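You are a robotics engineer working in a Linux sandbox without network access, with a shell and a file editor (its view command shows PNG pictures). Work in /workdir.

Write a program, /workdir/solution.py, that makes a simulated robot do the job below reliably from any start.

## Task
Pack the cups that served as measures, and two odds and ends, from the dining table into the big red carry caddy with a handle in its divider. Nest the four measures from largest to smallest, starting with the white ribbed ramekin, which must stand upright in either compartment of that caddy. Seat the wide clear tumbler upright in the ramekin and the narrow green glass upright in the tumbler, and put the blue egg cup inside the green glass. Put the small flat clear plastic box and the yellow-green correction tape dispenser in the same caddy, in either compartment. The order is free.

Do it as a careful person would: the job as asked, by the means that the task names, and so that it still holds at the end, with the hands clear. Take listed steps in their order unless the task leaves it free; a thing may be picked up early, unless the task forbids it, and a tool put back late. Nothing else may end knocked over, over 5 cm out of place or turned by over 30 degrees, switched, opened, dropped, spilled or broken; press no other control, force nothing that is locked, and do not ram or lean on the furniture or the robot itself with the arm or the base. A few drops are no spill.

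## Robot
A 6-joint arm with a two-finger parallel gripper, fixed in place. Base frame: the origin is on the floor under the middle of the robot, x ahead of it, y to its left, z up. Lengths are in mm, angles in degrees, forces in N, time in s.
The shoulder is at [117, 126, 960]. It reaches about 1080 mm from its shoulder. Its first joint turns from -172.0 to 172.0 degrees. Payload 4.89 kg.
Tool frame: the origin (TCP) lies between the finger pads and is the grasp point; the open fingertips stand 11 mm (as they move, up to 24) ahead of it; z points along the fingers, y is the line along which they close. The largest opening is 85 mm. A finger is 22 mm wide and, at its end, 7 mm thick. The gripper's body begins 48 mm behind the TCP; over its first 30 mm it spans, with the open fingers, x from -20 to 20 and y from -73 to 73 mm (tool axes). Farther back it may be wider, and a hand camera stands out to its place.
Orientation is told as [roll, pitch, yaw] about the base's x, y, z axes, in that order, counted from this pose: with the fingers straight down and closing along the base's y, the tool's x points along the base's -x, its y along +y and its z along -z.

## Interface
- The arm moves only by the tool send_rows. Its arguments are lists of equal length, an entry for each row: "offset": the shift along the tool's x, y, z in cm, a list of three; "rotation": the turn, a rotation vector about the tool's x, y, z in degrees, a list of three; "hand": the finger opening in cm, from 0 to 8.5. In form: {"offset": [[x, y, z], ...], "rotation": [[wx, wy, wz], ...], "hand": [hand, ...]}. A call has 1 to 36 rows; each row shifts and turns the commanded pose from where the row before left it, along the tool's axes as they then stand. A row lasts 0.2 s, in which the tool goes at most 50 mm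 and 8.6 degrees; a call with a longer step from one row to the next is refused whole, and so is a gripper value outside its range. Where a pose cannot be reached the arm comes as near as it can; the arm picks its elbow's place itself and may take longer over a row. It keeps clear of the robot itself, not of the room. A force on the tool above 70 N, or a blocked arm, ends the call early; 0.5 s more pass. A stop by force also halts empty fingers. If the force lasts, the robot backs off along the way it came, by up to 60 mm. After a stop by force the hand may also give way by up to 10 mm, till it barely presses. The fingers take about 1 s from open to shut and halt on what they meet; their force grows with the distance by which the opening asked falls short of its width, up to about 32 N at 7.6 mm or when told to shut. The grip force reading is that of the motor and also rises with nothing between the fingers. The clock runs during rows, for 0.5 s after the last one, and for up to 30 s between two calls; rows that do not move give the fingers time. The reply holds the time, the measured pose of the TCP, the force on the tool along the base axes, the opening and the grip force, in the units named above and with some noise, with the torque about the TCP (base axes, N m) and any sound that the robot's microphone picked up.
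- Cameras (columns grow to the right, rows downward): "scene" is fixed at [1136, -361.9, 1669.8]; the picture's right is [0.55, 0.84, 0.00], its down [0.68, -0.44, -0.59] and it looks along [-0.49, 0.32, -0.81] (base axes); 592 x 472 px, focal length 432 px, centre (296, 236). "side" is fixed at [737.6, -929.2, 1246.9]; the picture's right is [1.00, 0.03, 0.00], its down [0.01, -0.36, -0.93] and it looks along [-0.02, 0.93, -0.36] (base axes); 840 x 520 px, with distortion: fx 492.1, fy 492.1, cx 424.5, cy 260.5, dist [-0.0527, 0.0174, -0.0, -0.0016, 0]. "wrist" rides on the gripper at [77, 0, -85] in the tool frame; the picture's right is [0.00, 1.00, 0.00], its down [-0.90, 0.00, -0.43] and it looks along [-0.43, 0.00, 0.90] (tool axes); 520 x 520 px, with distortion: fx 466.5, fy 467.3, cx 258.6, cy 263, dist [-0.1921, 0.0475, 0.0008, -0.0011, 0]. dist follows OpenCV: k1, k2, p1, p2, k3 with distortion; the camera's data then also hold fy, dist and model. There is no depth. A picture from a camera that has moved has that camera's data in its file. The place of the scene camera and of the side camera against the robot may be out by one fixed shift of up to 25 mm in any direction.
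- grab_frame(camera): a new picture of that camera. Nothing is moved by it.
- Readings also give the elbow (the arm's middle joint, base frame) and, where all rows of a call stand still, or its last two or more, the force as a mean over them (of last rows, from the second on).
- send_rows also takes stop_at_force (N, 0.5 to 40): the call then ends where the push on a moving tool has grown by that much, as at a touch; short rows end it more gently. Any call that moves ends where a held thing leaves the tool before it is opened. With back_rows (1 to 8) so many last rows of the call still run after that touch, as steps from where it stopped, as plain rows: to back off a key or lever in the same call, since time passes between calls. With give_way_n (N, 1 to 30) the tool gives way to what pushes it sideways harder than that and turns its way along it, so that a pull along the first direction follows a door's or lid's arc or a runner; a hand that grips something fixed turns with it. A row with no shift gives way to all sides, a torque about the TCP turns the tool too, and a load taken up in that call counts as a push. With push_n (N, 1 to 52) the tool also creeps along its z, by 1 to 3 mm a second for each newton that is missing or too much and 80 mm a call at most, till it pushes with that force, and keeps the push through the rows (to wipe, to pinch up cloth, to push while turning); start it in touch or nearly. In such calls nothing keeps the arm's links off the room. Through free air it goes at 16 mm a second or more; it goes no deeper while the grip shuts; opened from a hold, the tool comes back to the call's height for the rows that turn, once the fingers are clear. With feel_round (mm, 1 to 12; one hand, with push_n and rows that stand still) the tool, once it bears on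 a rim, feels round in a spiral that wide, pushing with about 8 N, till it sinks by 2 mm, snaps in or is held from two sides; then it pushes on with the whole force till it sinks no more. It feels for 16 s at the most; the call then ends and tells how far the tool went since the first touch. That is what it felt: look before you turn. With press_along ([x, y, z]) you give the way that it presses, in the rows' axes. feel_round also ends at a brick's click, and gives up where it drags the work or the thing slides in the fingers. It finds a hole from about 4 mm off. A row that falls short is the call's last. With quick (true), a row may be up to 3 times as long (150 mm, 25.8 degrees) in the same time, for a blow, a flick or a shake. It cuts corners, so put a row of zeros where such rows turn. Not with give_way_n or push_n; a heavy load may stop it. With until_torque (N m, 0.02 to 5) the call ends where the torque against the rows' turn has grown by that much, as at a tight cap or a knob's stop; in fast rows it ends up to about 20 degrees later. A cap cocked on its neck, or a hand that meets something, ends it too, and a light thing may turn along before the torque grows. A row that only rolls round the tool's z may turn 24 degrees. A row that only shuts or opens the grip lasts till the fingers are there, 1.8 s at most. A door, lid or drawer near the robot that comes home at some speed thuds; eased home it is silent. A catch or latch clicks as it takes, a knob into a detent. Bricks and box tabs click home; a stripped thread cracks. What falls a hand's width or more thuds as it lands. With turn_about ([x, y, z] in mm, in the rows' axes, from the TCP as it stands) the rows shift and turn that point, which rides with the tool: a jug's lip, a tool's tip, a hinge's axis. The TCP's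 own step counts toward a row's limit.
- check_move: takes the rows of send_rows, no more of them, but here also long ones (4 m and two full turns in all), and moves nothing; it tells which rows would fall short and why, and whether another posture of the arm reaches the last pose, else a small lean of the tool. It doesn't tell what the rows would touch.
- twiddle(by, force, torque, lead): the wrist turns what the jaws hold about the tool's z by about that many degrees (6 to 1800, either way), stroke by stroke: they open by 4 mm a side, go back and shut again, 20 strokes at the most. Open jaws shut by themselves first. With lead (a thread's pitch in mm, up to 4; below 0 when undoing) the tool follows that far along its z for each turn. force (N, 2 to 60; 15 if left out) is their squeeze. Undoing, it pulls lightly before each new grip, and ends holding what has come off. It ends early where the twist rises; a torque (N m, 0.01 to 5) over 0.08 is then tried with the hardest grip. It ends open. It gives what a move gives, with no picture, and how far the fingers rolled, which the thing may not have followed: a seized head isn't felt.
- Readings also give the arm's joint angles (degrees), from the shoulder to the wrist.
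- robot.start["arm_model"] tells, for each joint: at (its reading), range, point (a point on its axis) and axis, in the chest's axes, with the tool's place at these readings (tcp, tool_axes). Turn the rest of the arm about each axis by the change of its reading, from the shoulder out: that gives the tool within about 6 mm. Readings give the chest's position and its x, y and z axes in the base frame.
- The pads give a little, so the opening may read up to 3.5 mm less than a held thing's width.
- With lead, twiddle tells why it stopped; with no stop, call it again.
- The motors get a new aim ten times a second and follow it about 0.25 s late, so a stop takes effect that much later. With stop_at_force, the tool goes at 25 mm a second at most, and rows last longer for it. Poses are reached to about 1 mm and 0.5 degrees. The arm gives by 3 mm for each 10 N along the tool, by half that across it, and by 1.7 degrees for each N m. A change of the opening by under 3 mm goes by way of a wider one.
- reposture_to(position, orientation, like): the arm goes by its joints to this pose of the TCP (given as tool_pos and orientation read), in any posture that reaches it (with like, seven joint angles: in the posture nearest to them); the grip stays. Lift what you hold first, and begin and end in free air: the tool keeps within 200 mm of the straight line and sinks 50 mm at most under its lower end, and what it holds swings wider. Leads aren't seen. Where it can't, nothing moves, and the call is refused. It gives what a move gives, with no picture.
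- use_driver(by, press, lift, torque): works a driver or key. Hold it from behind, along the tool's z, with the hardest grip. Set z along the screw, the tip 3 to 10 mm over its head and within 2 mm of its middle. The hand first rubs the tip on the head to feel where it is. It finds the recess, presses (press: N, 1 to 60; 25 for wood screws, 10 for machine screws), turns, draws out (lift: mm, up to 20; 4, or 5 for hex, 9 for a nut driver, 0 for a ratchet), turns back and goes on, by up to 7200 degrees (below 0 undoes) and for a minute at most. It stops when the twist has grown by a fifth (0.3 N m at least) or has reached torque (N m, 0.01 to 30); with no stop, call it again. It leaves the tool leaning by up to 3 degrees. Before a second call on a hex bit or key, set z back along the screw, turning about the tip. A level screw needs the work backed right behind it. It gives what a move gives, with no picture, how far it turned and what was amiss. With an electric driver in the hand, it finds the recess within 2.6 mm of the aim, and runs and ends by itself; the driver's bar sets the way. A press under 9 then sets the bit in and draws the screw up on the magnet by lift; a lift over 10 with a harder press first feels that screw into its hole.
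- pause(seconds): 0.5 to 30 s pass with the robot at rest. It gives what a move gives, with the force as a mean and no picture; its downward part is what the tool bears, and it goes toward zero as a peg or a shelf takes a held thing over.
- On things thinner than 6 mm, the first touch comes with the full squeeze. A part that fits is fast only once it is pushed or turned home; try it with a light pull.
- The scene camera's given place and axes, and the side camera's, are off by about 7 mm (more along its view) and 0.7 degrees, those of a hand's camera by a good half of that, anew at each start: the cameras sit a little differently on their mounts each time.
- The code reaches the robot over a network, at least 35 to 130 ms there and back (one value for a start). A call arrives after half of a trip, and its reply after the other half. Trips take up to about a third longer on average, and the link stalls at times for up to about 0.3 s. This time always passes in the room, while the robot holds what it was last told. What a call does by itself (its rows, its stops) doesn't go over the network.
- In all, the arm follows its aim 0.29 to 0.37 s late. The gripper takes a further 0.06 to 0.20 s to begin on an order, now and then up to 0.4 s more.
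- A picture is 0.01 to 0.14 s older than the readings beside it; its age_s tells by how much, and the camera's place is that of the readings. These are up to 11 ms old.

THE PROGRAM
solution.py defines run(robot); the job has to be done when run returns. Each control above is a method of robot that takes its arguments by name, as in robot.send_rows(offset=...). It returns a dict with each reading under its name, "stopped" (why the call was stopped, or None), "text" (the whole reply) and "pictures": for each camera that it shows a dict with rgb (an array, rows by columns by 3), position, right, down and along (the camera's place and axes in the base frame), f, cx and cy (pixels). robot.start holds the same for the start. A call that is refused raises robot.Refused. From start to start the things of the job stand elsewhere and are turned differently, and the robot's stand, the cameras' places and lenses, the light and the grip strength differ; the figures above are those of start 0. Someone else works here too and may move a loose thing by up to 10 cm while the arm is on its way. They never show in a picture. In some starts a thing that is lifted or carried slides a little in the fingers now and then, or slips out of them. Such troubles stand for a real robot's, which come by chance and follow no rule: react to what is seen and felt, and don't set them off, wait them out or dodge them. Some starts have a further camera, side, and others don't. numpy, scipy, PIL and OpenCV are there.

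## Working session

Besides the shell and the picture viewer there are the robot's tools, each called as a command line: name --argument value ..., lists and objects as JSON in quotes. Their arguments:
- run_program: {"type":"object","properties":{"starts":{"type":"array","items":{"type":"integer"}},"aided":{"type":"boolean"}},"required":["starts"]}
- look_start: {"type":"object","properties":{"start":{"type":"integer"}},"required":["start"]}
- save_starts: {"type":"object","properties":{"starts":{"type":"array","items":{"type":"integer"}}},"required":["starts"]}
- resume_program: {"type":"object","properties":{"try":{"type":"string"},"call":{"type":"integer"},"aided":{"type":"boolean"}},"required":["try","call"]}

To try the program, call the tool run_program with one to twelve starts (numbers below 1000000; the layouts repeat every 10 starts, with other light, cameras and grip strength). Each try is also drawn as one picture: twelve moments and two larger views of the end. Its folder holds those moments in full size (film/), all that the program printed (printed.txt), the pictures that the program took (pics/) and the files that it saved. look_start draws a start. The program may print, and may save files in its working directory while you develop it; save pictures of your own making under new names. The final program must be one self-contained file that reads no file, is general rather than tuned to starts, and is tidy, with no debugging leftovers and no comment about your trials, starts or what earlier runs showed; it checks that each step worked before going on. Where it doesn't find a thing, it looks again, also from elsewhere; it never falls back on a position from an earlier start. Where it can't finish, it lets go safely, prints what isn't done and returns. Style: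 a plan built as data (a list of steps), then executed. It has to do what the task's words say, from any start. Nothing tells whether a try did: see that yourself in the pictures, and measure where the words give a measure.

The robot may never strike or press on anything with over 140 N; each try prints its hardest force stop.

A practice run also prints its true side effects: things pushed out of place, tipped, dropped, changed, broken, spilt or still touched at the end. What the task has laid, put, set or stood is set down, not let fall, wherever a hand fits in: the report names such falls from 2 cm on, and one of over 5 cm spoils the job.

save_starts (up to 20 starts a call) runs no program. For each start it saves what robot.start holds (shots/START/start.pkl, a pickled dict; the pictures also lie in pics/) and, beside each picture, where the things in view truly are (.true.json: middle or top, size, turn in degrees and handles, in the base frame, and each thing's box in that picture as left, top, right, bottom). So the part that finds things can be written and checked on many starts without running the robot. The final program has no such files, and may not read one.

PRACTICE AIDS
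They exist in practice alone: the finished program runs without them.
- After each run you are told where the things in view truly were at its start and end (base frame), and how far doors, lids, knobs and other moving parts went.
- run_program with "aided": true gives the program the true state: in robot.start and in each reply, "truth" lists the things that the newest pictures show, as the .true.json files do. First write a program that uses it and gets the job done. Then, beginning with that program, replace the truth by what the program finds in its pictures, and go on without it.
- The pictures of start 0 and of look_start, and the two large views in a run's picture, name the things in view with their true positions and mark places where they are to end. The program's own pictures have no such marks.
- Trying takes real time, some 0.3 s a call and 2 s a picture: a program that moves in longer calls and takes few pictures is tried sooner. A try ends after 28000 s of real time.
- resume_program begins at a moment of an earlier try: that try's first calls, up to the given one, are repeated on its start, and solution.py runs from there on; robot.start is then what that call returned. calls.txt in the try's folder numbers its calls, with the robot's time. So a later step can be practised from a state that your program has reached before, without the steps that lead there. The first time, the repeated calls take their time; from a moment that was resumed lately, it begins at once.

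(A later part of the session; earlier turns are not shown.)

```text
truly, at the start (base frame, mm): ramekin middle [621.0, -130.0, 795.0], turned 179.0 degrees; carry caddy middle [741.0, 100.0, 876.0], turned 0.0 degrees; tumbler middle [760.0, -150.0, 816.0], turned 180.0 degrees; water glass middle [922.0, -257.0, 835.0], turned 138.0 degrees; egg cup middle [650.0, -270.0, 801.0], turned 180.0 degrees; clear clip box middle [635.0, -388.0, 781.0], turned -175.0 degrees; correction tape middle [831.0, -253.0, 792.0], turned -78.0 degrees
truly, at the end (base frame, mm): ramekin middle [661.0, 38.0, 798.0], turned -118.0 degrees; carry caddy middle [741.0, 100.0, 876.0], turned 0.0 degrees; tumbler middle [662.0, 38.0, 829.0], turned -112.0 degrees; water glass middle [662.0, 40.0, 860.0], turned -167.0 degrees; egg cup middle [662.0, 39.0, 835.0], turned 60.0 degrees; clear clip box middle [831.0, 42.0, 785.0], turned -90.0 degrees; correction tape middle [772.0, 39.0, 797.0], turned -90.0 degrees; kraft gift bag middle [968.0, -26.0, 851.0], turned -96.0 degrees; kraft gift bag middle [1064.0, -3.0, 853.0], turned -94.0 degrees
  -0. 250.] 1.0
  egg cup look t 118.9 in tool [-81.   2. 170.] tilt 0 w 85.2 ff 0.1 z [770.0, 832.0]
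  egg cup hover t 122.0 in tool [ 0.  0. 85.] tilt 0 w 2.8 ff 0.1 z [770.0, 832.0]
  egg cup grip t 126.4 in tool [ 0.  1. 42.] tilt 0 w 18.2 ff 0.0 z [770.0, 832.0]
  egg cup lift t 128.2 in tool [-0.  1. 42.] tilt 0 w 18.2 ff 0.1 z [800.0, 863.0]
  egg cup above t 134.8 in tool [ 0.  1. 42.] tilt 0 w 18.2 ff 0.1 z [952.0, 1014.0]
  egg cup low t 137.2 in tool [ 1.  0. 42.] tilt 1 w 18.2 ff 0.1 z [861.0, 923.0]
  egg cup touch t 140.1 in tool [ 0.  0. 42.] tilt 1 w 18.2 ff 0.0 z [835.0, 898.0]
  touched True [-0.4 -1.3 -0.3 -0.1 -0.1 -0.2]
  egg cup done t 146.6 in tool [-110.    1.  235.] tilt 0 w 80.6 ff 0.0 z [804.0, 866.0]
== clear box
  grasp [ 635. -388.  798.    0.  -10.    5.] merit 0.99 put [831.  42. 803.   0. -10.  90.] 0.63
  clear box look t 152.9 in tool [-81.   1. 170.] tilt 0 w 85.3 ff 0.1 z [770.0, 792.0]
  clear box hover t 158.5 in tool [11. -1. 61.] tilt 0 w 63.3 ff 0.0 z [770.0, 792.0]
  clear box grip t 162.8 in tool [ 3.  0. 18.] tilt 0 w 44.9 ff 32.3 z [770.0, 792.0]
  clear box lift t 164.6 in tool [ 3. -1. 17.] tilt 0 w 44.9 ff 32.2 z [800.0, 822.0]
  clear box above t 172.7 in tool [ 3.  0. 23.] tilt 2 w 44.9 ff 32.8 z [918.0, 943.0]
  clear box low t 175.5 in tool [ 4. -0. 22.] tilt 2 w 44.9 ff 32.4 z [794.0, 819.0]
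  clear box touch t 178.0 in tool [ 4. -0. 23.] tilt 2 w 44.9 ff 32.8 z [774.0, 799.0]
  touched True [-0.1 -0.2  6.3  0.2  0.3  0.1]
  clear box done t 185.8 in tool [-102.   -1.  205.] tilt 0 w 84.8 ff 0.0 z [774.0, 796.0]
== correction tape
  grasp [ 831. -254.  805.    0.   -5.  102.] merit 0.92 put [771.  41. 810.   0.  -5.  90.] 0.25
  correction tape look t 190.7 in tool [-83.   4. 168.] tilt 0 w 84.8 ff 0.1 z [770.0, 815.0]
  correction tape hover t 194.0 in tool [ 5.  0. 58.] tilt 0 w 48.0 ff 0.0 z [770.0, 815.0]
  correction tape grip t 198.7 in tool [ 2. -0. 13.] tilt 0 w 30.0 ff 32.7 z [770.0, 815.0]
  correction tape lift t 200.5 in tool [ 2.  0. 13.] tilt 0 w 30.0 ff 32.6 z [800.0, 845.0]
  correction tape above t 206.3 in tool [ 2. -0. 12.] tilt 0 w 30.0 ff 32.8 z [925.0, 970.0]
  correction tape low t 209.2 in tool [ 2.  0. 13.] tilt 1 w 30.0 ff 33.1 z [799.0, 845.0]
  correction tape touch t 212.1 in tool [ 2.  0. 13.] tilt 0 w 30.0 ff 32.8 z [774.0, 820.0]
  touched True [ 1.2 -1.  -0.3 -0.2  0.3  0.1]
  correction tape done t 219.2 in tool [-105.   -0.  203.] tilt 0 w 84.6 ff 0.2 z [774.0, 820.0]

start 23: the program ran to its end; ended at 240 s after 171 calls; force stops 0; side effects: none; picture: runs/009_start23/film.png
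truly, at the start (base frame, mm): ramekin middle [382.0, -566.0, 795.0], turned 134.0 degrees; carry caddy middle [630.0, -488.0, 876.0], turned -45.0 degrees; tumbler middle [467.0, -679.0, 816.0], turned 135.0 degrees; water glass middle [431.0, -792.0, 835.0], turned 105.0 degrees; egg cup middle [304.0, -686.0, 801.0], turned 135.0 degrees; clear clip box middle [210.0, -758.0, 781.0], turned 140.0 degrees; correction tape middle [493.0, -892.0, 792.0], turned 3.0 degrees; gym towel middle [-181.0, -582.0, 871.0], its own corners [[-155.0, -737.0, 894.0], [-35.0, -601.0, 849.0], [-178.0, -475.0, 773.0], [-330.0, -564.0, 824.0]], 72% lying open; navy jacket middle [-254.0, -700.0, 771.0], turned 47.0 degrees; envelope middle [72.0, -931.0, 780.0], turned -138.0 degrees
truly, at the end (base frame, mm): ramekin middle [533.0, -477.0, 798.0], turned -168.0 degrees; carry caddy middle [630.0, -489.0, 876.0], turned -45.0 degrees; tumbler middle [534.0, -479.0, 829.0], turned -155.0 degrees; water glass middle [531.0, -479.0, 860.0], turned 157.0 degrees; egg cup middle [532.0, -477.0, 835.0], turned 25.0 degrees; clear clip box middle [653.0, -592.0, 785.0], turned -135.0 degrees; correction tape middle [609.0, -553.0, 797.0], turned 45.0 degrees; kraft gift bag middle [702.0, -738.0, 851.0], turned -141.0 degrees; kraft gift bag middle [786.0, -789.0, 853.0], turned -139.0 degrees; large envelope middle [894.0, -349.0, 848.0], turned -169.0 degrees

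  egg cup look t 138.6 in tool [-83.  -1. 167.] tilt 0 w 85.1 ff 0.0 z [770.0, 832.0]
  egg cup hover t 141.7 in tool [-0. -0. 85.] tilt 0 w 3.0 ff 0.0 z [770.0, 832.0]
  egg cup grip t 146.2 in tool [-1.  1. 40.] tilt 2 w 18.6 ff 0.2 z [770.0, 834.0]
  egg cup lift t 148.0 in tool [-1.  1. 39.] tilt 3 w 18.6 ff 0.1 z [798.0, 863.0]
  egg cup above t 155.6 in tool [-1.  2. 40.] tilt 2 w 18.6 ff 0.0 z [951.0, 1015.0]
  egg cup low t 157.8 in tool [-1.  1. 40.] tilt 2 w 18.6 ff 0.2 z [861.0, 925.0]
  egg cup touch t 160.4 in tool [-1.  1. 40.] tilt 2 w 18.6 ff 0.0 z [839.0, 903.0]
  touched True [-0.9  2.9  1.6  0.1 -0.2 -0.4]
  egg cup done t 166.8 in tool [-106.    0.  239.] tilt 0 w 80.8 ff 0.1 z [804.0, 866.0]
== clear box
  grasp [ 210. -758.  798.    0.  -10.  320.] merit 1.0 put [ 653. -594.  803.    0.  -10.   45.] 0.63
  clear box look t 172.9 in tool [-83.  -1. 167.] tilt 0 w 85.0 ff 0.0 z [770.0, 792.0]
  clear box hover t 176.3 in tool [11. -0. 62.] tilt 0 w 63.2 ff 0.1 z [770.0, 792.0]
  clear box grip t 180.6 in tool [ 1.  0. 17.] tilt 0 w 45.0 ff 29.5 z [770.0, 792.0]
  clear box lift t 182.4 in tool [ 2. -0. 17.] tilt 0 w 45.0 ff 29.6 z [801.0, 823.0]
  clear box above t 191.7 in tool [ 1.  0. 17.] tilt 0 w 45.0 ff 30.2 z [925.0, 947.0]
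  clear box low t 194.4 in tool [ 1.  0. 17.] tilt 0 w 45.0 ff 30.0 z [801.0, 823.0]
  clear box touch t 197.5 in tool [ 1.  1. 17.] tilt 0 w 45.0 ff 29.6 z [774.0, 796.0]
  touched True [-0.6 -0.1 -0.9  0.1  0.  -0.1]
  clear box done t 205.2 in tool [-103.   -2.  202.] tilt 0 w 84.9 ff 0.1 z [774.0, 796.0]
== correction tape
  grasp [ 492. -886.  810.  -30.   -5.    3.] merit 0.97 put [ 607. -555.  816.    0.   -5.   45.] 0.28
  correction tape look t 210.2 in tool [-112.  -93.  169.] tilt 0 w 84.9 ff 0.0 z [770.0, 815.0]
  correction tape hover t 213.7 in tool [ 5. 26. 57.] tilt 0 w 70.8 ff 0.0 z [770.0, 815.0]
  correction tape grip t 218.2 in tool [-1.  3. 21.] tilt 6 w 39.1 ff 26.8 z [770.0, 818.0]
  correction tape lift t 220.0 in tool [-0.  1. 27.] tilt 23 w 31.8 ff 29.7 z [788.0, 842.0]
  correction tape above t 227.3 in tool [-1.  1. 27.] tilt 7 w 31.8 ff 29.5 z [914.0, 963.0]
  correction tape low t 230.1 in tool [-1.  1. 29.] tilt 3 w 30.4 ff 25.9 z [790.0, 838.0]
  correction tape touch t 232.3 in tool [-1.  0. 28.] tilt 2 w 30.4 ff 26.6 z [774.0, 821.0]
  touched True [ 0.4 -0.3  9.7 -0.2  0.2 -0.1]
  correction tape done t 239.6 in tool [-104.   -1.  205.] tilt 0 w 85.1 ff 0.1 z [774.0, 820.0]

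start 25: the program ran to its end; ended at 183 s after 135 calls; force stops 0; side effects: none; picture: runs/009_start25/film.png
truly, at the start (base frame, mm): ramekin middle [671.0, -230.0, 795.0], turned 179.0 degrees; carry caddy middle [791.0, 0.0, 876.0], turned 0.0 degrees; tumbler middle [810.0, -250.0, 816.0], turned 180.0 degrees; water glass middle [881.0, -380.0, 835.0], turned -126.0 degrees; egg cup middle [700.0, -370.0, 801.0], turned 180.0 degrees; clear clip box middle [685.0, -488.0, 781.0], turned -175.0 degrees; correction tape middle [993.0, -431.0, 792.0], turned -33.0 degrees
truly, at the end (base frame, mm): ramekin middle [711.0, -62.0, 798.0], turned -111.0 degrees; carry caddy middle [791.0, -1.0, 876.0], turned 0.0 degrees; tumbler middle [710.0, -61.0, 829.0], turned -127.0 degrees; water glass middle [709.0, -60.0, 860.0], turned -38.0 degrees; egg cup middle [712.0, -62.0, 835.0], turned 65.0 degrees; clear clip box middle [881.0, -57.0, 785.0], turned -90.0 degrees; correction tape middle [993.0, -431.0, 792.0], turned -33.0 degrees; kraft gift bag middle [1018.0, -126.0, 851.0], turned -96.0 degrees; kraft gift bag middle [1114.0, -103.0, 853.0], turned -94.0 degrees; stapled statement middle [1145.0, 77.0, 771.0], turned -80.0 degrees; envelope middle [1110.0, -393.0, 772.0], turned -100.0 degrees; large envelope middle [879.0, 285.0, 848.0], turned -124.0 degrees; envelope middle [896.0, 294.0, 852.0], turned -111.0 degrees; large envelope middle [848.0, 269.0, 795.0], turned -81.0 degrees
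f 0.1 z [770.0, 900.0]
  green glass hover t 88.1 in tool [20. -1. 99.] tilt 0 w 85.1 ff 0.1 z [770.0, 900.0]
  green glass grip t 92.3 in tool [11. -1. 54.] tilt 0 w 66.7 ff 21.7 z [770.0, 900.0]
  green glass lift t 94.0 in tool [11. -0. 54.] tilt 0 w 66.7 ff 21.8 z [801.0, 932.0]
  green glass above t 103.4 in tool [10. -0. 54.] tilt 1 w 66.7 ff 21.9 z [924.0, 1055.0]
  green glass low t 106.0 in tool [10. -1. 53.] tilt 0 w 66.7 ff 21.4 z [821.0, 951.0]
  green glass touch t 108.9 in tool [10.  0. 53.] tilt 0 w 66.7 ff 21.7 z [795.0, 925.0]
  touched True [-0.9  0.6 -1.   0.3 -0.1 -0.1]
  green glass done t 115.2 in tool [-102.   -3.  205.] tilt 0 w 85.0 ff 0.0 z [795.0, 925.0]
== egg cup
  grasp [ 700. -370.  841.    0.    0.    5.] merit 1.0 put [709. -59. 909.   0.  -0. 250.] 1.0
  egg cup look t 118.4 in tool [-82.   3. 170.] tilt 0 w 85.0 ff 0.1 z [770.0, 832.0]
  egg cup hover t 121.3 in tool [ 0. -1. 85.] tilt 0 w 2.0 ff 0.1 z [770.0, 832.0]
  egg cup grip t 125.3 in tool [-0. -1. 39.] tilt 1 w 18.8 ff 0.1 z [770.0, 833.0]
  egg cup lift t 127.0 in tool [-0. -2. 39.] tilt 2 w 18.8 ff 0.2 z [799.0, 863.0]
  egg cup above t 134.6 in tool [-1. -2. 38.] tilt 2 w 18.8 ff 0.1 z [953.0, 1017.0]
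  egg cup low t 136.7 in tool [-0. -2. 38.] tilt 2 w 18.8 ff 0.0 z [863.0, 927.0]
  egg cup touch t 139.6 in tool [ 0. -1. 38.] tilt 1 w 18.5 ff 0.0 z [839.0, 902.0]
  touched True [ 1.7 -1.6  0.1  0.2  0.4 -0.2]
  egg cup done t 145.8 in tool [-111.    3.  241.] tilt 1 w 80.8 ff 0.0 z [804.0, 867.0]
== clear box
  grasp [ 685. -488.  798.    0.  -10.    5.] merit 0.99 put [881. -59. 803.   0. -10.  90.] 0.63
  clear box look t 152.1 in tool [-85.  -0. 169.] tilt 0 w 85.3 ff 0.0 z [770.0, 792.0]
  clear box hover t 155.3 in tool [10.  0. 62.] tilt 0 w 63.1 ff 0.1 z [770.0, 792.0]
  clear box grip t 159.4 in tool [ 1.  0. 17.] tilt 0 w 44.9 ff 21.7 z [770.0, 792.0]
  clear box lift t 161.1 in tool [ 2. -0. 16.] tilt 0 w 44.9 ff 21.8 z [800.0, 822.0]
  clear box above t 170.1 in tool [ 2. -1. 16.] tilt 0 w 44.9 ff 21.4 z [925.0, 947.0]
  clear box low t 172.8 in tool [ 1. -0. 16.] tilt 0 w 44.9 ff 21.9 z [800.0, 822.0]
  clear box touch t 175.8 in tool [ 2. -0. 17.] tilt 0 w 44.9 ff 21.1 z [774.0, 796.0]
  touched True [-0.1  0.1 -1.1 -0.1  0.1 -0.2]
  clear box done t 183.1 in tool [-104.   -1.  206.] tilt 0 w 85.3 ff 0.0 z [774.0, 796.0]
== correction tape
  grasp [ 986. -427.  802.    0.  -40.  -33.] merit 0.95 put [884. -67. 807.   0. -40. 110.] -0.07
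  NO PUT
```

```bash
cd /workdir; for d in runs/009_*; do echo "# $d"; grep -A1 -E '!!|touched early|lost' $d/printed.txt | grep -vE '^--|grasp \[' | cut -c1-170; done; python3 - <<'E'
import glob,re,numpy as np
for f in sorted(glob.glob('runs/009_*/printed.txt')):
    g={}
    for l in open(f):
        m=re.match(r'  (.*) (grip|lift|above|low) t .* in tool \[(.*?)\] tilt (\d+)',l)
        if m: g.setdefault(m[1],{})[m[2]]=(np.array(m[3].split(),float),int(m[4]))
    out=[]
    for n,d in g.items():
        if 'low' in d and (np.abs(d['low'][0]-d['grip'][0]).max()>2.5 or d['low'][1]>2): out.append(f"{n}: "+' '.join(f"{k}{(d[k][0]-d['grip'][0]).astype(int).tolist()}/{d[k][1]}" for k in('lift','above','low')))
    print(f[9:17],'; '.join(out))
E
```

```text
# runs/009_start1
!! TROUBLE stopped in row 11: the held thing left the tool; the commanded pose is now the measured one t 214.7 [ 8.3140e+02 -2.5360e+02  1.0503e+03 -4.0000e-01 -1.0100e+0
  correction tape trouble t 214.7 in tool [ 11.  -4. 260.] tilt 0 w 0.0 ff 26.6 z [770.0, 815.0]
# runs/009_start2
!! TROUBLE not lifted t 65.8 [ 762.3 -248.4  879.5    0.   -10.    14.9] 79.5
  tumbler trouble t 65.8 in tool [11.  0. 51.] tilt 0 w 79.5 ff 34.9 z [780.0, 873.0]
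!! MOVED target at hover [ 760. -252.  770.] [ 728. -331.  770.]
!! TROUBLE stopped in row 12: the held thing left the tool; the commanded pose is now the measured one t 232.7 [ 842.  -363.6 1053.9    0.    -5.   -14.6] 0.0
  correction tape trouble t 232.7 in tool [ 13.  -4. 262.] tilt 0 w 0.0 ff 25.9 z [770.0, 815.0]
# runs/009_start21
# runs/009_start23
!! TROUBLE stopped in row 8: the held thing left the tool; the commanded pose is now the measured one t 67.6 [ 4.6890e+02 -6.8130e+02  1.0375e+03 -2.0000e-01 -1.5200e+01 
  tumbler trouble t 67.6 in tool [ 63.   4. 212.] tilt 0 w 2.4 ff 0.9 z [770.0, 862.0]
# runs/009_start25
# runs/009_start3
# runs/009_start4
# runs/009_start5
# runs/009_start6
# runs/009_start7
# runs/009_start8
# runs/009_start9
!! TROUBLE stopped in row 7: the held thing left the tool; the commanded pose is now the measured one t 32.0 [ 634.2 -170.8  987.3    4.9   -5.2   18.3] 0.2
  ramekin trouble t 32.0 in tool [ 23.   7. 193.] tilt 2 w 0.2 ff 22.1 z [769.0, 819.0]
start1/p ramekin: lift[0, 0, 0]/3 above[0, 0, 1]/3 low[1, 0, 0]/3; clear box: lift[0, 1, 0]/0 above[1, 0, 2]/1 low[1, 0, 3]/1
start2/p correction tape: lift[1, 0, 0]/0 above[2, 1, 3]/0 low[1, 0, 3]/0
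start21/ clear box: lift[0, -1, -1]/0 above[0, 0, 5]/2 low[1, 0, 4]/2
start23/ ramekin: lift[0, 0, 0]/2 above[-1, 0, 1]/2 low[-2, 0, 1]/3; tumbler: lift[0, 0, 0]/0 above[2, -1, 4]/1 low[2, -1, 4]/1; correction tape: lift[1, -2, 6]/23 above[0, -2, 6]/7 low[0, -2, 8]/3
start25/ ramekin: lift[-1, 0, 1]/2 above[0, 0, 1]/2 low[0, 0, 1]/3
start3/p green glass: lift[0, 0, 0]/0 above[1, 0, 1]/0 low[1, 0, 8]/1; clear box: lift[0, 0, 0]/0 above[1, 0, 5]/2 low[0, 0, 4]/2; correction tape: lift[0, -2, 1]/24 above[1, -2, 5]/1 low[0, -2, 5]/1
start4/p ramekin: lift[0, 0, 1]/3 above[0, 0, 0]/3 low[0, 0, 1]/3
start5/p 
start6/p ramekin: lift[0, 0, 0]/2 above[0, 0, 1]/3 low[0, 0, 0]/3; clear box: lift[0, 0, 0]/0 above[1, 0, 7]/4 low[2, 0, 11]/5; correction tape: lift[0, 0, 0]/0 above[-1, -1, 0]/0 low[0, -1, 5]/1
start7/p 
start8/p correction tape: lift[0, 0, 1]/0 above[1, 0, 3]/1 low[0, 0, 3]/0
start9/p ramekin: lift[-1, 0, 0]/3 above[0, 0, 0]/3 low[0, 0, 1]/3; clear box: lift[0, 0, 0]/0 above[0, 0, 4]/2 low[0, 0, 3]/2
```

```bash
cd /workdir; ls; wc -l src/*; cat src/a_head.py src/b_arm.py
```

```text
exp1.py
lib0.py
pics
runs
shots
show_truth.py
solution.py
src
start0
v
vz.py
  102 src/a_head.py
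  137 src/b_arm.py
   87 src/c_room.py
   72 src/d_grasp.py
   81 src/stub.py
  479 total
"""Nest four measuring cups in the red carry caddy and pack two odds and ends beside them.

Lengths are in mm and angles in degrees. A pose of the tool is [x, y, z, roll, pitch, yaw].
"""
from collections import namedtuple
from dataclasses import dataclass, field, replace
from itertools import combinations, product

import cv2
import numpy as np
from scipy.optimize import least_squares, minimize
from scipy.spatial.transform import Rotation

# ---------------------------------------------------------------- the things and the plan

Cup = namedtuple("Cup", "height rim foot wall floor")  # outer radii; wall and floor thickness
Block = namedtuple("Block", "length width height")

CADDY, RAMEKIN, TUMBLER, GLASS = "carry caddy", "ramekin", "tumbler", "green glass"
EGG_CUP, BOX, TAPE = "egg cup", "clear box", "correction tape"
CUPS = {
    RAMEKIN: Cup(46, 45, 41, 5, 8),
    TUMBLER: Cup(92, 40, 34, 2.5, 12),
    GLASS: Cup(130, 34, 29, 2, 8),
    EGG_CUP: Cup(62, 25, 21, 2.5, 30),
}
BLOCKS = {BOX: Block(70, 45, 22), TAPE: Block(85, 30, 45)}
SHAPES = {**CUPS, **BLOCKS}

CADDY_RIM = Block(360, 260, 115)
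CADDY_FLOOR = Block(320, 220, 4)
CADDY_WALL, CADDY_CORNER = 5, 30
DIVIDER = Block(196, 12, 210)  # its level top; from there it slopes down to the rim
LANE = 61  # from the divider's middle to the middle of a compartment
DINING_TABLE = 760  # usual height, a first guess until the table is measured

Step = namedtuple("Step", "thing grip into")
PLAN = [
    Step(RAMEKIN, "rim", CADDY),
    Step(TUMBLER, "outside", RAMEKIN),
    Step(GLASS, "outside", TUMBLER),
    Step(EGG_CUP, "inside", GLASS),
    Step(BOX, "across", CADDY),
    Step(TAPE, "across", CADDY),
]

UP = np.array([0.0, 0.0, 1.0])
FINGERS_DOWN = np.diag([-1.0, 1.0, -1.0])


class Trouble(Exception):
    """A step did not go as it should."""


@dataclass
class Place:
    """Where a thing is: the middle of its foot, and its axes as columns."""

    foot: np.ndarray
    axes: np.ndarray = field(default_factory=lambda: np.eye(3))

    @property
    def yaw(self):
        return np.degrees(np.arctan2(self.axes[1, 0], self.axes[0, 0]))

    def to_world(self, points):
        return self.foot + np.asarray(points, float) @ self.axes.T

    def to_own(self, points):
        return (np.asarray(points, float) - self.foot) @ self.axes

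    def carried_by(self, pose):
        """This place, given in the tool frame, in the base frame."""
        axes = tool_axes(pose)
        return Place(pose[:3] + axes @ self.foot, axes @ self.axes)

    def seen_from(self, pose):
        """This place, given in the base frame, in the tool frame."""
        axes = tool_axes(pose)
        return Place((self.foot - pose[:3]) @ axes, axes.T @ self.axes)


def turn(axis, angle):
    return Rotation.from_euler(axis, angle, degrees=True).as_matrix()


def tool_axes(pose):
    return turn("xyz", np.asarray(pose, float)[..., 3:]) @ FINGERS_DOWN


def wrapped(angle, about=0.0):
    return (angle - about + 180) % 360 - 180 + about


def raised(pose, by):
    return pose + np.array([0, 0, by, 0, 0, 0])


def unit(vectors):
    return vectors / np.maximum(np.linalg.norm(vectors, axis=-1, keepdims=True), 1e-9)


# ---------------------------------------------------------------- the arm

FULL_OPENING = 85
ROW_SHIFT, ROW_TURN, ROWS_PER_CALL = 45, 8, 36


class Arm:
    """Kinematics of the arm, and its moves in the base frame."""

    def __init__(self, robot):
        self.robot = robot
        self.reading = robot.start
        self.opening = min(robot.start["gripper_width"], FULL_OPENING)
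        model = robot.start["arm_model"]
        points, axes = np.array(model["point"]), np.array(model["axis"])
        side = axes[1]
        wrist = points[5] + axes[5] * ((points[6] - points[5]) @ axes[5])

        def span(a, b):
            return np.linalg.norm(np.cross(a - b, side))

        self.base = points[0] + robot.start["chest position"]
        self.upper_arm, self.forearm = span(points[3], points[1]), span(points[4], points[3])
        self.side_offset = (wrist - points[0]) @ side
        self.wrist_link = span(wrist, points[4])
        self.hand_length = np.linalg.norm(model["tcp"] - wrist)
        self.roll_range = model["range"][6][1] - 10

    @property
    def pose(self):
        return self.unwound(np.r_[self.reading["tool_pos"], self.reading["orientation"]])

    @property
    def width(self):
        return self.reading["gripper_width"]

    def bearing(self, point):
        """The way that the arm points when its wrist is over this point."""
        x, y = (np.asarray(point)[..., :2] - self.base[:2]).T
        return np.degrees(np.arctan2(y, x) - np.arcsin(np.minimum(self.side_offset / np.hypot(x, y), 1)))

    def unwound(self, pose):
        """The same pose, with its yaw counted within the last joint's range."""
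        wrist = pose[:3] - tool_axes(pose)[:, 2] * self.hand_length
        return np.r_[pose[:5], wrapped(pose[5], self.bearing(wrist))]

    def posture(self, poses):
        """For each pose: the reach that is left over, and points along the wrist's links."""
        poses = np.atleast_2d(poses)
        axes = tool_axes(poses)
        wrist = poses[:, :3] - axes[:, :, 2] * self.hand_length
        bearing = np.radians(self.bearing(wrist))
        side = np.c_[-np.sin(bearing), np.cos(bearing), 0 * bearing]
        link = unit(np.cross(axes[:, :, 2], side))
        knee = wrist - link * self.wrist_link
        forearm_end = knee - side * self.side_offset
        stretch = np.linalg.norm(forearm_end - self.base, axis=1)
        spare = np.minimum(self.upper_arm + self.forearm - stretch, stretch - 250)
        roll = np.degrees(np.arctan2((axes[:, :, 1] * link).sum(1), -(axes[:, :, 0] * link).sum(1)))
        spare = np.where(np.abs(roll) < self.roll_range, spare, -1000)
        joints = [wrist, (wrist + knee) / 2, knee, (knee + forearm_end) / 2, forearm_end]
        return spare, np.stack(joints, axis=1)

    def within_reach(self, pose, spare=10):
        """The pose, drawn in toward the robot as far as the arm's length asks."""
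        inward = np.r_[unit(self.base[:2] - pose[:2]), 0, 0, 0, 0]
        poses = pose + np.arange(0, 400, 2)[:, None] * inward
        return poses[np.argmax(self.posture(poses)[0] >= spare)]

    def follow(self, poses, **options):
        """Sends one row for each pose. Returns why the arm stopped early, or None."""
        offsets, rotations, last = [], [], self.pose
        for pose in poses:
            axes = tool_axes(last)
            shift = pose[:3] - last[:3]
            spin = Rotation.from_matrix(axes.T @ tool_axes(pose)).as_rotvec(degrees=True)
            parts = int(max(np.linalg.norm(shift) / 49, np.linalg.norm(spin) / 8.4)) + 1
            for _ in range(parts):
                offsets.append((shift @ axes / parts / 10).tolist())
                rotations.append((spin / parts).tolist())
                axes = axes @ Rotation.from_rotvec(spin / parts, degrees=True).as_matrix()
            last = pose
        for first in range(0, len(offsets), ROWS_PER_CALL):
            rows = slice(first, first + ROWS_PER_CALL)
            hand = [self.opening / 10] * len(offsets[rows])
            self.reading = self.robot.send_rows(
                offset=offsets[rows], rotation=rotations[rows], hand=hand, **options)
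            if self.reading["stopped"]:
                return self.reading["stopped"]
        return None

    @staticmethod
    def line(start, goal, step):
        way = goal - start
        rows = int(max(np.linalg.norm(way[:3]) / step, np.linalg.norm(way[3:]) / ROW_TURN)) + 1
        return [start + way * (i + 1) / rows for i in range(rows)]

    def move(self, goal, step=20):
        """A straight move through free air."""
        goal = self.unwound(goal)
        stopped = self.follow(self.line(self.pose, goal, step) + [goal])
        if stopped:
            raise Trouble(stopped)

    def travel(self, goal, height, step=ROW_SHIFT):
        """Up to the height, across, and down to the goal, drawn in wherever the reach ends."""
        start, goal = self.pose, self.unwound(goal)
        corners = [start, raised(start, max(height - start[2], 0)), raised(goal, max(height - goal[2], 0)), goal]
        poses = []
        for a, b in zip(corners, corners[1:]):
            if np.abs(a - b).max() > 1:
                poses += self.line(a, b, step) + [b]
        stopped = self.follow([self.within_reach(pose, 4) for pose in poses or [goal]])
        if stopped:
            raise Trouble(stopped)

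    def settle(self, goal, within=0.7):
        """Takes out what the joints' play has left between the tool and the goal."""
        for _ in range(3):
            error = self.pose - self.unwound(goal)
            if np.abs(error[:2]).max() < within and abs(error[2]) < 2 * within and np.abs(error[3:]).max() < 1:
                return
            self.move(goal)

    def feel_down(self, by, force, step=5):
        """Goes straight down until something is touched. Returns whether it was."""
        start = self.pose
        stopped = self.follow(self.line(start, raised(start, -by), step), stop_at_force=force)
        if stopped and "as much as was asked" not in stopped:
            raise Trouble(stopped)
        return bool(stopped)

    def set_opening(self, opening):
        self.opening = float(np.clip(opening, 0, FULL_OPENING))
        self.follow([self.pose] * 3)
```

```bash
cd /workdir; cat src/c_room.py src/d_grasp.py src/stub.py; cat vz.py
```

```text
# ---------------------------------------------------------------- room for the hand

WRIST_RADIUS = 48


def finger_tip(opening):
    """How far the fingertips stand ahead of the TCP."""
    return np.sqrt(57**2 - (opening / 2 - 6) ** 2) - 33


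def finger_outline(opening):
    """The outer side of a finger, from its tip back, as rows of half width (x), y and z."""
    y, tip = opening / 2, finger_tip(opening)
    return np.array([
        [11, y + 6.5, tip], [11, y + 12.5, tip - 7], [11, y + 13, tip - 35], [14, y + 16, tip - 38],
        [14, y + 30, tip - 46], [19, 62 + 0.12 * opening, -62 - 0.35 * opening], [19, 38, -100]])


def along(corners, spacing):
    """Points along a line of corners."""
    corners = np.asarray(corners, float)
    return np.vstack([np.linspace(a, b, int(np.linalg.norm(b - a) / spacing) + 2)
                      for a, b in zip(corners, corners[1:])])


def hand_points(opening):
    """Points on the fingers, the gripper's body, the box on its back and the camera."""
    finger = along(finger_outline(opening), 12)
    parts = [finger * [x, y, 1] for x in (-1, 0, 1) for y in (-1, 1)]
    angles = np.radians(np.arange(0, 360, 30))
    parts += [np.c_[38 * np.cos(angles), 38 * np.sin(angles), 0 * angles + z] for z in range(-95, -200, -20)]
    for y in (-18, 0, 18):
        parts.append(along([[-37, y, -81], [-54, y, -81], [-54, y, -126]], 12))
        parts.append(along([[38, y, -122], [66, y, -108], [66, y, -95], [88, y, -82], [97, y, -105]], 8))
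    return np.vstack(parts)


def thing_points(name):
    """Points on the outside of a thing, in its own frame."""
    shape = SHAPES[name]
    if name in BLOCKS:
        corners = np.array([[1, 1], [1, -1], [-1, -1], [-1, 1], [1, 1]]) * [shape.length / 2, shape.width / 2]
        return np.vstack([along(np.c_[corners, [z] * 5], 15) for z in (0, shape.height)])
    angles = np.radians(np.arange(0, 360, 20))
    return np.vstack([np.c_[r * np.cos(angles), r * np.sin(angles), 0 * angles + z]
                      for r, z in ((shape.foot, 0), (shape.rim, shape.height))])


def outside(*excess):
    """Signed distance from a box, given how far points lie beyond each pair of its faces."""
    excess = np.stack(np.broadcast_arrays(*excess))
    return np.linalg.norm(np.maximum(excess, 0), axis=0) + np.minimum(excess.max(axis=0), 0)


def distance_to(name, place, points):
    """Distance of points from a thing. Cups count as solid; the caddy's floor is left out."""
    x, y, z = np.moveaxis(place.to_own(points), -1, 0)
    x, y = np.abs(x), np.abs(y)
    if name in CUPS:
        cup = CUPS[name]
        return outside(np.hypot(x, y) - cup.rim, z - cup.height)
    if name in BLOCKS:
        block = BLOCKS[name]
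        return outside(x - block.length / 2, y - block.width / 2, z - block.height)
    half_length = np.interp(z, [0, CADDY_RIM.height], [CADDY_FLOOR.length + CADDY_WALL, CADDY_RIM.length - CADDY_WALL]) / 2
    half_width = half_length - (CADDY_RIM.length - CADDY_RIM.width) / 2
    from_wall = outside(x - half_length + CADDY_CORNER, y - half_width + CADDY_CORNER) - CADDY_CORNER
    wall = outside(np.abs(from_wall) - CADDY_WALL / 2, z - CADDY_RIM.height - 2)
    slope = unit(np.array([DIVIDER.height - CADDY_RIM.height, (CADDY_RIM.length - DIVIDER.length) / 2]))
    over_slope = (x - DIVIDER.length / 2) * slope[0] + (z - DIVIDER.height) * slope[1]
    over_top = np.maximum.reduce([z - DIVIDER.height, over_slope, x - half_length])
    return np.minimum(wall, outside(y - DIVIDER.width / 2, over_top))


def clearance(arm, poses, points, obstacles, rise):
    """For each pose: the least gap to the obstacles while the tool comes down to it by the rise."""
    poses = np.atleast_2d(poses)
    spots = poses[:, None, :3] + np.einsum("nij,pj->npi", tool_axes(poses), points)
    joints = arm.posture(poses)[1]
    gap = np.full(len(poses), np.inf)
    for name, place in obstacles.items():
        gap = np.minimum(gap, distance_to(name, place, joints).min(axis=1) - WRIST_RADIUS)
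        for lift in np.arange(0, rise + 1, 25) if name == CADDY else [0]:
            gap = np.minimum(gap, distance_to(name, place, spots + lift * UP).min(axis=1))
    return gap


# ---------------------------------------------------------------- grasps

# Where the tool goes, its openings to come in with, to hold with and to let go with, the width
# that it reads while it holds, and the thing's place in the tool frame.
Grasp = namedtuple("Grasp", "pose approach hold release width held")

PAD_DEPTH = {"rim": 26, "outside": 27, "inside": 15, "across": 33}  # fingertips under the top
INSIDE_SPREAD = 19  # spread much harder, the fingertips fold in
HOVER = 45
GOOD_GAP, GOOD_REACH, LEAST_GAP = 12, 30, 2


def grasp_families(name, grip, place, bearing):
    """Ways to take a thing. The poses of one family all hold it alike."""
    shape = SHAPES[name]
    top = place.to_world([0, 0, shape.height])
    yaws = bearing + np.arange(-150, 151, 15)

    def family(angles, anchors, approach, hold, release, width):
        poses = np.c_[np.broadcast_to(anchors, (len(angles), 3)), angles]
        axes = tool_axes(poses)
        poses[:, :3] -= axes[:, :, 2] * (finger_tip(width) - PAD_DEPTH[grip])
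        tips = np.vstack([hand_points(opening) for opening in (approach, width)])
        lowest = (axes[:, 2] @ tips.T).min(axis=1) + poses[:, 2]
        poses[:, 2] += np.maximum(place.foot[2] + 5 - lowest, 0)
        held = Place(place.foot, turn("z", poses[0, 5] if name in CUPS else place.yaw)).seen_from(poses[0])
        if name in BLOCKS:
            middle = held.to_world([0, 0, shape.height / 2]) * [1, 0, 1]
            axes = tool_axes([0, 0, 0, 0, poses[0, 4], 0]).T
            held = Place(middle - axes[:, 2] * shape.height / 2, axes)
        return Grasp(poses, approach, hold, release, width, held)

    if grip == "rim":
        lean = np.degrees(np.arctan2(shape.rim - shape.foot, shape.height))
        across = turn("z", yaws)[:, :, 1] * (shape.rim - shape.wall / 2)
        return [family([(side * lean, pitch, yaw) for yaw in yaws], top - side * across, 30, 0, 20, shape.wall + 1)
                for side in (1, -1) for pitch in (0, -5, -10)]
    if grip == "outside":
        width = 2 * shape.rim - 1
        return [family([(0, pitch, yaw) for yaw in yaws], top, FULL_OPENING, 0, min(width + 12, FULL_OPENING), width)
                for pitch in range(0, -41, -5)]
    if grip == "inside":
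        return [family([(0, 0, yaw) for yaw in yaws], top, 3, INSIDE_SPREAD, 3, INSIDE_SPREAD)]
    families = []
    for flip, pitch, roll in product((0, 180), range(-40, 41, 5), range(-36, 37, 6)):
        room = 18 + shape.height * np.sin(np.radians(abs(roll)))
        angles = [(roll, pitch, place.yaw + flip)]
        anchor = top - (UP + tool_axes([0, 0, 0, *angles[0]])[:, 2]) * shape.height / 2
        families.append(family(angles, anchor, shape.width + room, 0, shape.width + 10, shape.width))
    return families


def upright_poses(held, feet, yaws):
    """Tool poses that stand the held thing upright at each of the feet, with each of the yaws."""
    x, y, z = FINGERS_DOWN @ held.axes[:, 2]
    roll, pitch = np.degrees([np.arctan2(y, z), -np.arcsin(x)])
    poses = np.array([[*foot, roll, pitch, yaw] for foot in feet for yaw in yaws])
    poses[:, :3] -= tool_axes(poses) @ held.foot
    return poses


def merits(arm, poses, points, obstacles, rise, drop=0):
    """How good each pose is, from its gap to the obstacles and its spare reach. Below 0 is unfit."""
    spare = np.minimum(arm.posture(poses)[0], arm.posture(raised(poses, drop + HOVER))[0]) - 4
    merit = np.minimum(spare / GOOD_REACH, 1)
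    fit = merit > 0
    if fit.any():
        gap = clearance(arm, poses[fit], points, obstacles, rise) - LEAST_GAP
        merit[fit] = np.minimum(merit[fit], gap / GOOD_GAP)
    return merit


TRUE={'carry caddy':CADDY,'ramekin':RAMEKIN,'tumbler':TUMBLER,'water glass':GLASS,'egg cup':EGG_CUP,'clear clip box':BOX,'correction tape':TAPE}
import pickle
CAMERA=np.array([77,0,-85.]); SIGHT=turn('y',-32)@UP
def view_pose(arm,target,yaw,pitch,dist):
    pose=np.r_[target,0,pitch,yaw]; pose[:3]-=tool_axes(pose)@(CAMERA+SIGHT*dist)
    return arm.within_reach(pose)
def run(robot):
    arm=Arm(robot); P={}; log=[]; raw={}
    def take(r,tag):
        for t in r['truth']:
            if t['name'] in TRUE:
                n=TRUE[t['name']]; new=Place(np.array([*t['centre'][:2],t['centre'][2]-t['size'][2]/2]),turn('z',t['yaw']))
                if n in P and n!=cur[0] and np.linalg.norm(new.foot-P[n].foot)>8: print('!! MOVED',n,P[n].foot,new.foot,'noticed at',tag)
                P[n]=new; raw[n]=t
    cur=[None]
    def see(tag,cam='wrist'):
        r=robot.grab_frame(camera=cam); take(r,tag); log.append((tag,r['pictures'][cam],{k:v for k,v in arm.reading.items() if k!='pictures'},r['truth']))
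        if cur[0] and cam=='wrist':
            h=P[cur[0]].seen_from(arm.pose); t=raw[cur[0]]
            mid=(np.array(t['centre'])-arm.pose[:3])@tool_axes(arm.pose)
            print(' ',tag,'t',arm.reading['time_s'],'in tool',mid.round(0),'tilt',t['tilt'],'w',arm.width,'ff',arm.reading['finger_force'],'z',t['foot_top_z'])
    take(robot.start,'start'); see('start','scene')
    table=770; H=table+250
    mid=np.mean([P[n].foot for n in SHAPES],axis=0); cad=P[CADDY].foot+60*UP
    try:
      for i,(t,dy,pitch,d) in enumerate([(cad,0,5,560),(cad,70,-5,520),(mid,75,0,500),(mid,0,10,520),(mid,-75,0,500),(mid,0,-20,500)]):
        arm.opening=85; arm.travel(view_pose(arm,t,arm.bearing(t)+dy,pitch,d),H); see(f'survey{i}')
      c=P[CADDY]; lane=np.sign(c.to_own(mid)[1]); end=np.sign(c.to_own(arm.base)[0])
      for step in PLAN:
        name=step.thing; cur[0]=name; print('==',name)
        for attempt in range(3):
          try:
            see('pre','scene'); c=P[CADDY]
            others={n:p for n,p in P.items() if n!=name}
            if step.into==CADDY:
                xs=[end*80] if name in CUPS else -end*np.arange(-10,111,10)
                feet=[c.to_world([x,lane*y,4]) for x in xs for y in ((LANE,) if name in CUPS else (58,62))]
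            else: feet=[P[step.into].to_world([0,0,CUPS[step.into].floor+(35 if name==EGG_CUP else 0)])]
            yaws=c.yaw+np.arange(0,360,10)
            obst={n:p for n,p in others.items() if n not in CUPS or name in BLOCKS or np.linalg.norm(p.foot[:2]-feet[0][:2])>20}
            def best_put(g,held):
                poses=upright_poses(held,feet,yaws if name in CUPS else c.yaw+np.array([70,80,90,100,110,-70,-80,-90,-100,-110]))
                pts=np.vstack([hand_points(g.release)]+([held.to_world(thing_points(name))] if step.into==CADDY else []))
                m=merits(arm,poses,pts,obst,120); i=np.argmax(m+(0.001*np.linalg.norm(poses[:,:2]-P[RAMEKIN].foot[:2],axis=1) if name in BLOCKS else 0)); return m[i],poses[i]
            cands=[]
            for g in grasp_families(name,step.grip,P[name],arm.bearing(P[name].foot)):
                m=merits(arm,g.pose,hand_points(g.approach),others,0)-0.001*np.abs(wrapped(g.pose[:,5]-arm.bearing(P[name].foot)-45))
                i=np.argmax(m)
                if m[i]>-0.2: cands.append((m[i]-0.01*abs(g.pose[i,4])-0.02*abs(g.pose[i,3])*(name in BLOCKS),m[i],g._replace(pose=g.pose[i])))
            cands.sort(key=lambda c:-c[0]); best=None
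            for s,m,g in cands[:10]:
                mp,put=best_put(g,g.held)
                tot=s+mp-(10 if mp<0 else 0)
                if best is None or tot>best[0]: best=(tot,m,mp,g,put)
            tot,m,mp,g,put=best; print('  grasp',g.pose.round(),'merit',round(m,2),'put',put.round(),round(mp,2))
            if mp<0: print('  NO PUT'); break
            arm.opening=85; tgt=P[name].to_world([0,0,SHAPES[name].height/2])
            vp=view_pose(arm,tgt,g.pose[5],min(g.pose[4]+10,10),300); arm.travel(vp,H); old=P[name].foot; see(name+' look')
            if np.linalg.norm(old-P[name].foot)>5: print('!! MOVED target',old,P[name].foot); continue
            arm.opening=g.approach; arm.travel(raised(g.pose,HOVER),0,25); arm.settle(raised(g.pose,HOVER)); see(name+' hover')
            if np.linalg.norm(old-P[name].foot)>5: print('!! MOVED target at hover',old,P[name].foot); continue
            if arm.feel_down(HOVER,5,8): print('  touched early',arm.pose-g.pose)
            arm.set_opening(g.hold); see(name+' grip')
            if np.linalg.norm(old-P[name].foot)>15: print('!! MOVED target at grip',old,P[name].foot)
            arm.move(raised(arm.pose,30),10); see(name+' lift')
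            if P[name].foot[2]<table+12: raise Trouble('not lifted')
            depth=arm.pose[2]-P[name].foot[2]
            rise={RAMEKIN:150,TUMBLER:100,GLASS:130,EGG_CUP:115}.get(name,150)
            arm.travel(raised(put,rise),H+depth,30); arm.settle(raised(put,rise)); see(name+' above')
            off=(feet[0]-P[name].foot) if name in CUPS else np.zeros(3)
            arm.move(raised(put,25)+np.r_[off[:2],0,0,0,0],15); see(name+' low')
            t=arm.feel_down(40,3,3); see(name+' touch'); print('  touched',t,(arm.pose-arm.unwound(put)).round(1))
            arm.set_opening(g.release); arm.move(raised(arm.pose,60),15)
            arm.travel(raised(arm.pose,60),0); arm.opening=85; tgt=P[name].to_world([0,0,SHAPES[name].height/2])
            arm.travel(view_pose(arm,tgt,put[5],10,340),H); see(name+' done'); break
          except Trouble as e:
            print('!! TROUBLE',e,'t',arm.reading['time_s'],arm.pose,arm.width); see(name+' trouble'); see(name+' trouble','scene')
            arm.move(raised(arm.pose,0)); arm.set_opening(g.release); arm.travel(raised(arm.pose,50),0)
            if raw[name]['tilt']>30 or P[name].foot[2]<700: print('  lost',raw[name]); break
    finally:
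        pickle.dump(log,open('log.pkl','wb'))
import pickle,cv2,numpy as np
from lib0 import *
def K(p): return np.array([[p['f'],0,p['cx']],[0,p.get('fy',p['f']),p['cy']],[0,0,1.]])
def Rc(p): return np.array([p['right'],p['down'],p['along']],float)
def proj(p,X):
    X=np.asarray(X,float).reshape(-1,3); Y=(X-p['position'])@Rc(p).T
    return cv2.projectPoints(Y,np.zeros(3),np.zeros(3),K(p),np.array(p.get('dist',np.zeros(5)),float))[0].reshape(-1,2)
def plane_view(p,o,u,v,ur,vr,s=3,grid=10):
    U,V=np.meshgrid(np.arange(ur[0],ur[1],1/s),np.arange(vr[0],vr[1],1/s))
    X=o+U[...,None]*u+V[...,None]*v
    q=proj(p,X).reshape(U.shape+(2,)).astype(np.float32)
    im=cv2.remap(np.ascontiguousarray(p['rgb'][:,:,::-1]),q[...,0],q[...,1],cv2.INTER_CUBIC)
    return im
def grid(im,ur,vr,s,g=20):
    im=im.copy()
    for a in range(int(np.ceil(ur[0]/g)*g),int(ur[1]),g):
        x=int((a-ur[0])*s); ov=im.copy(); cv2.line(ov,(x,0),(x,im.shape[0]),(0,255,255),1); im=cv2.addWeighted(ov,.3,im,.7,0); cv2.putText(im,str(a),(x+1,10),0,.35,(0,0,255),1)
    for a in range(int(np.ceil(vr[0]/g)*g),int(vr[1]),g):
        y=int((a-vr[0])*s); ov=im.copy(); cv2.line(ov,(0,y),(im.shape[1],y),(0,255,255),1); im=cv2.addWeighted(ov,.3,im,.7,0); cv2.putText(im,str(a),(0,y-1),0,.35,(0,0,255),1)
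    return im
def tile(ims,n):
    h=max(i.shape[0] for i in ims); w=max(i.shape[1] for i in ims)
    ims=[cv2.copyMakeBorder(i,0,h-i.shape[0],0,w-i.shape[1],0) for i in ims]
    while len(ims)%n: ims.append(np.zeros_like(ims[0]))
    return np.vstack([np.hstack(ims[i:i+n]) for i in range(0,len(ims),n)])
```

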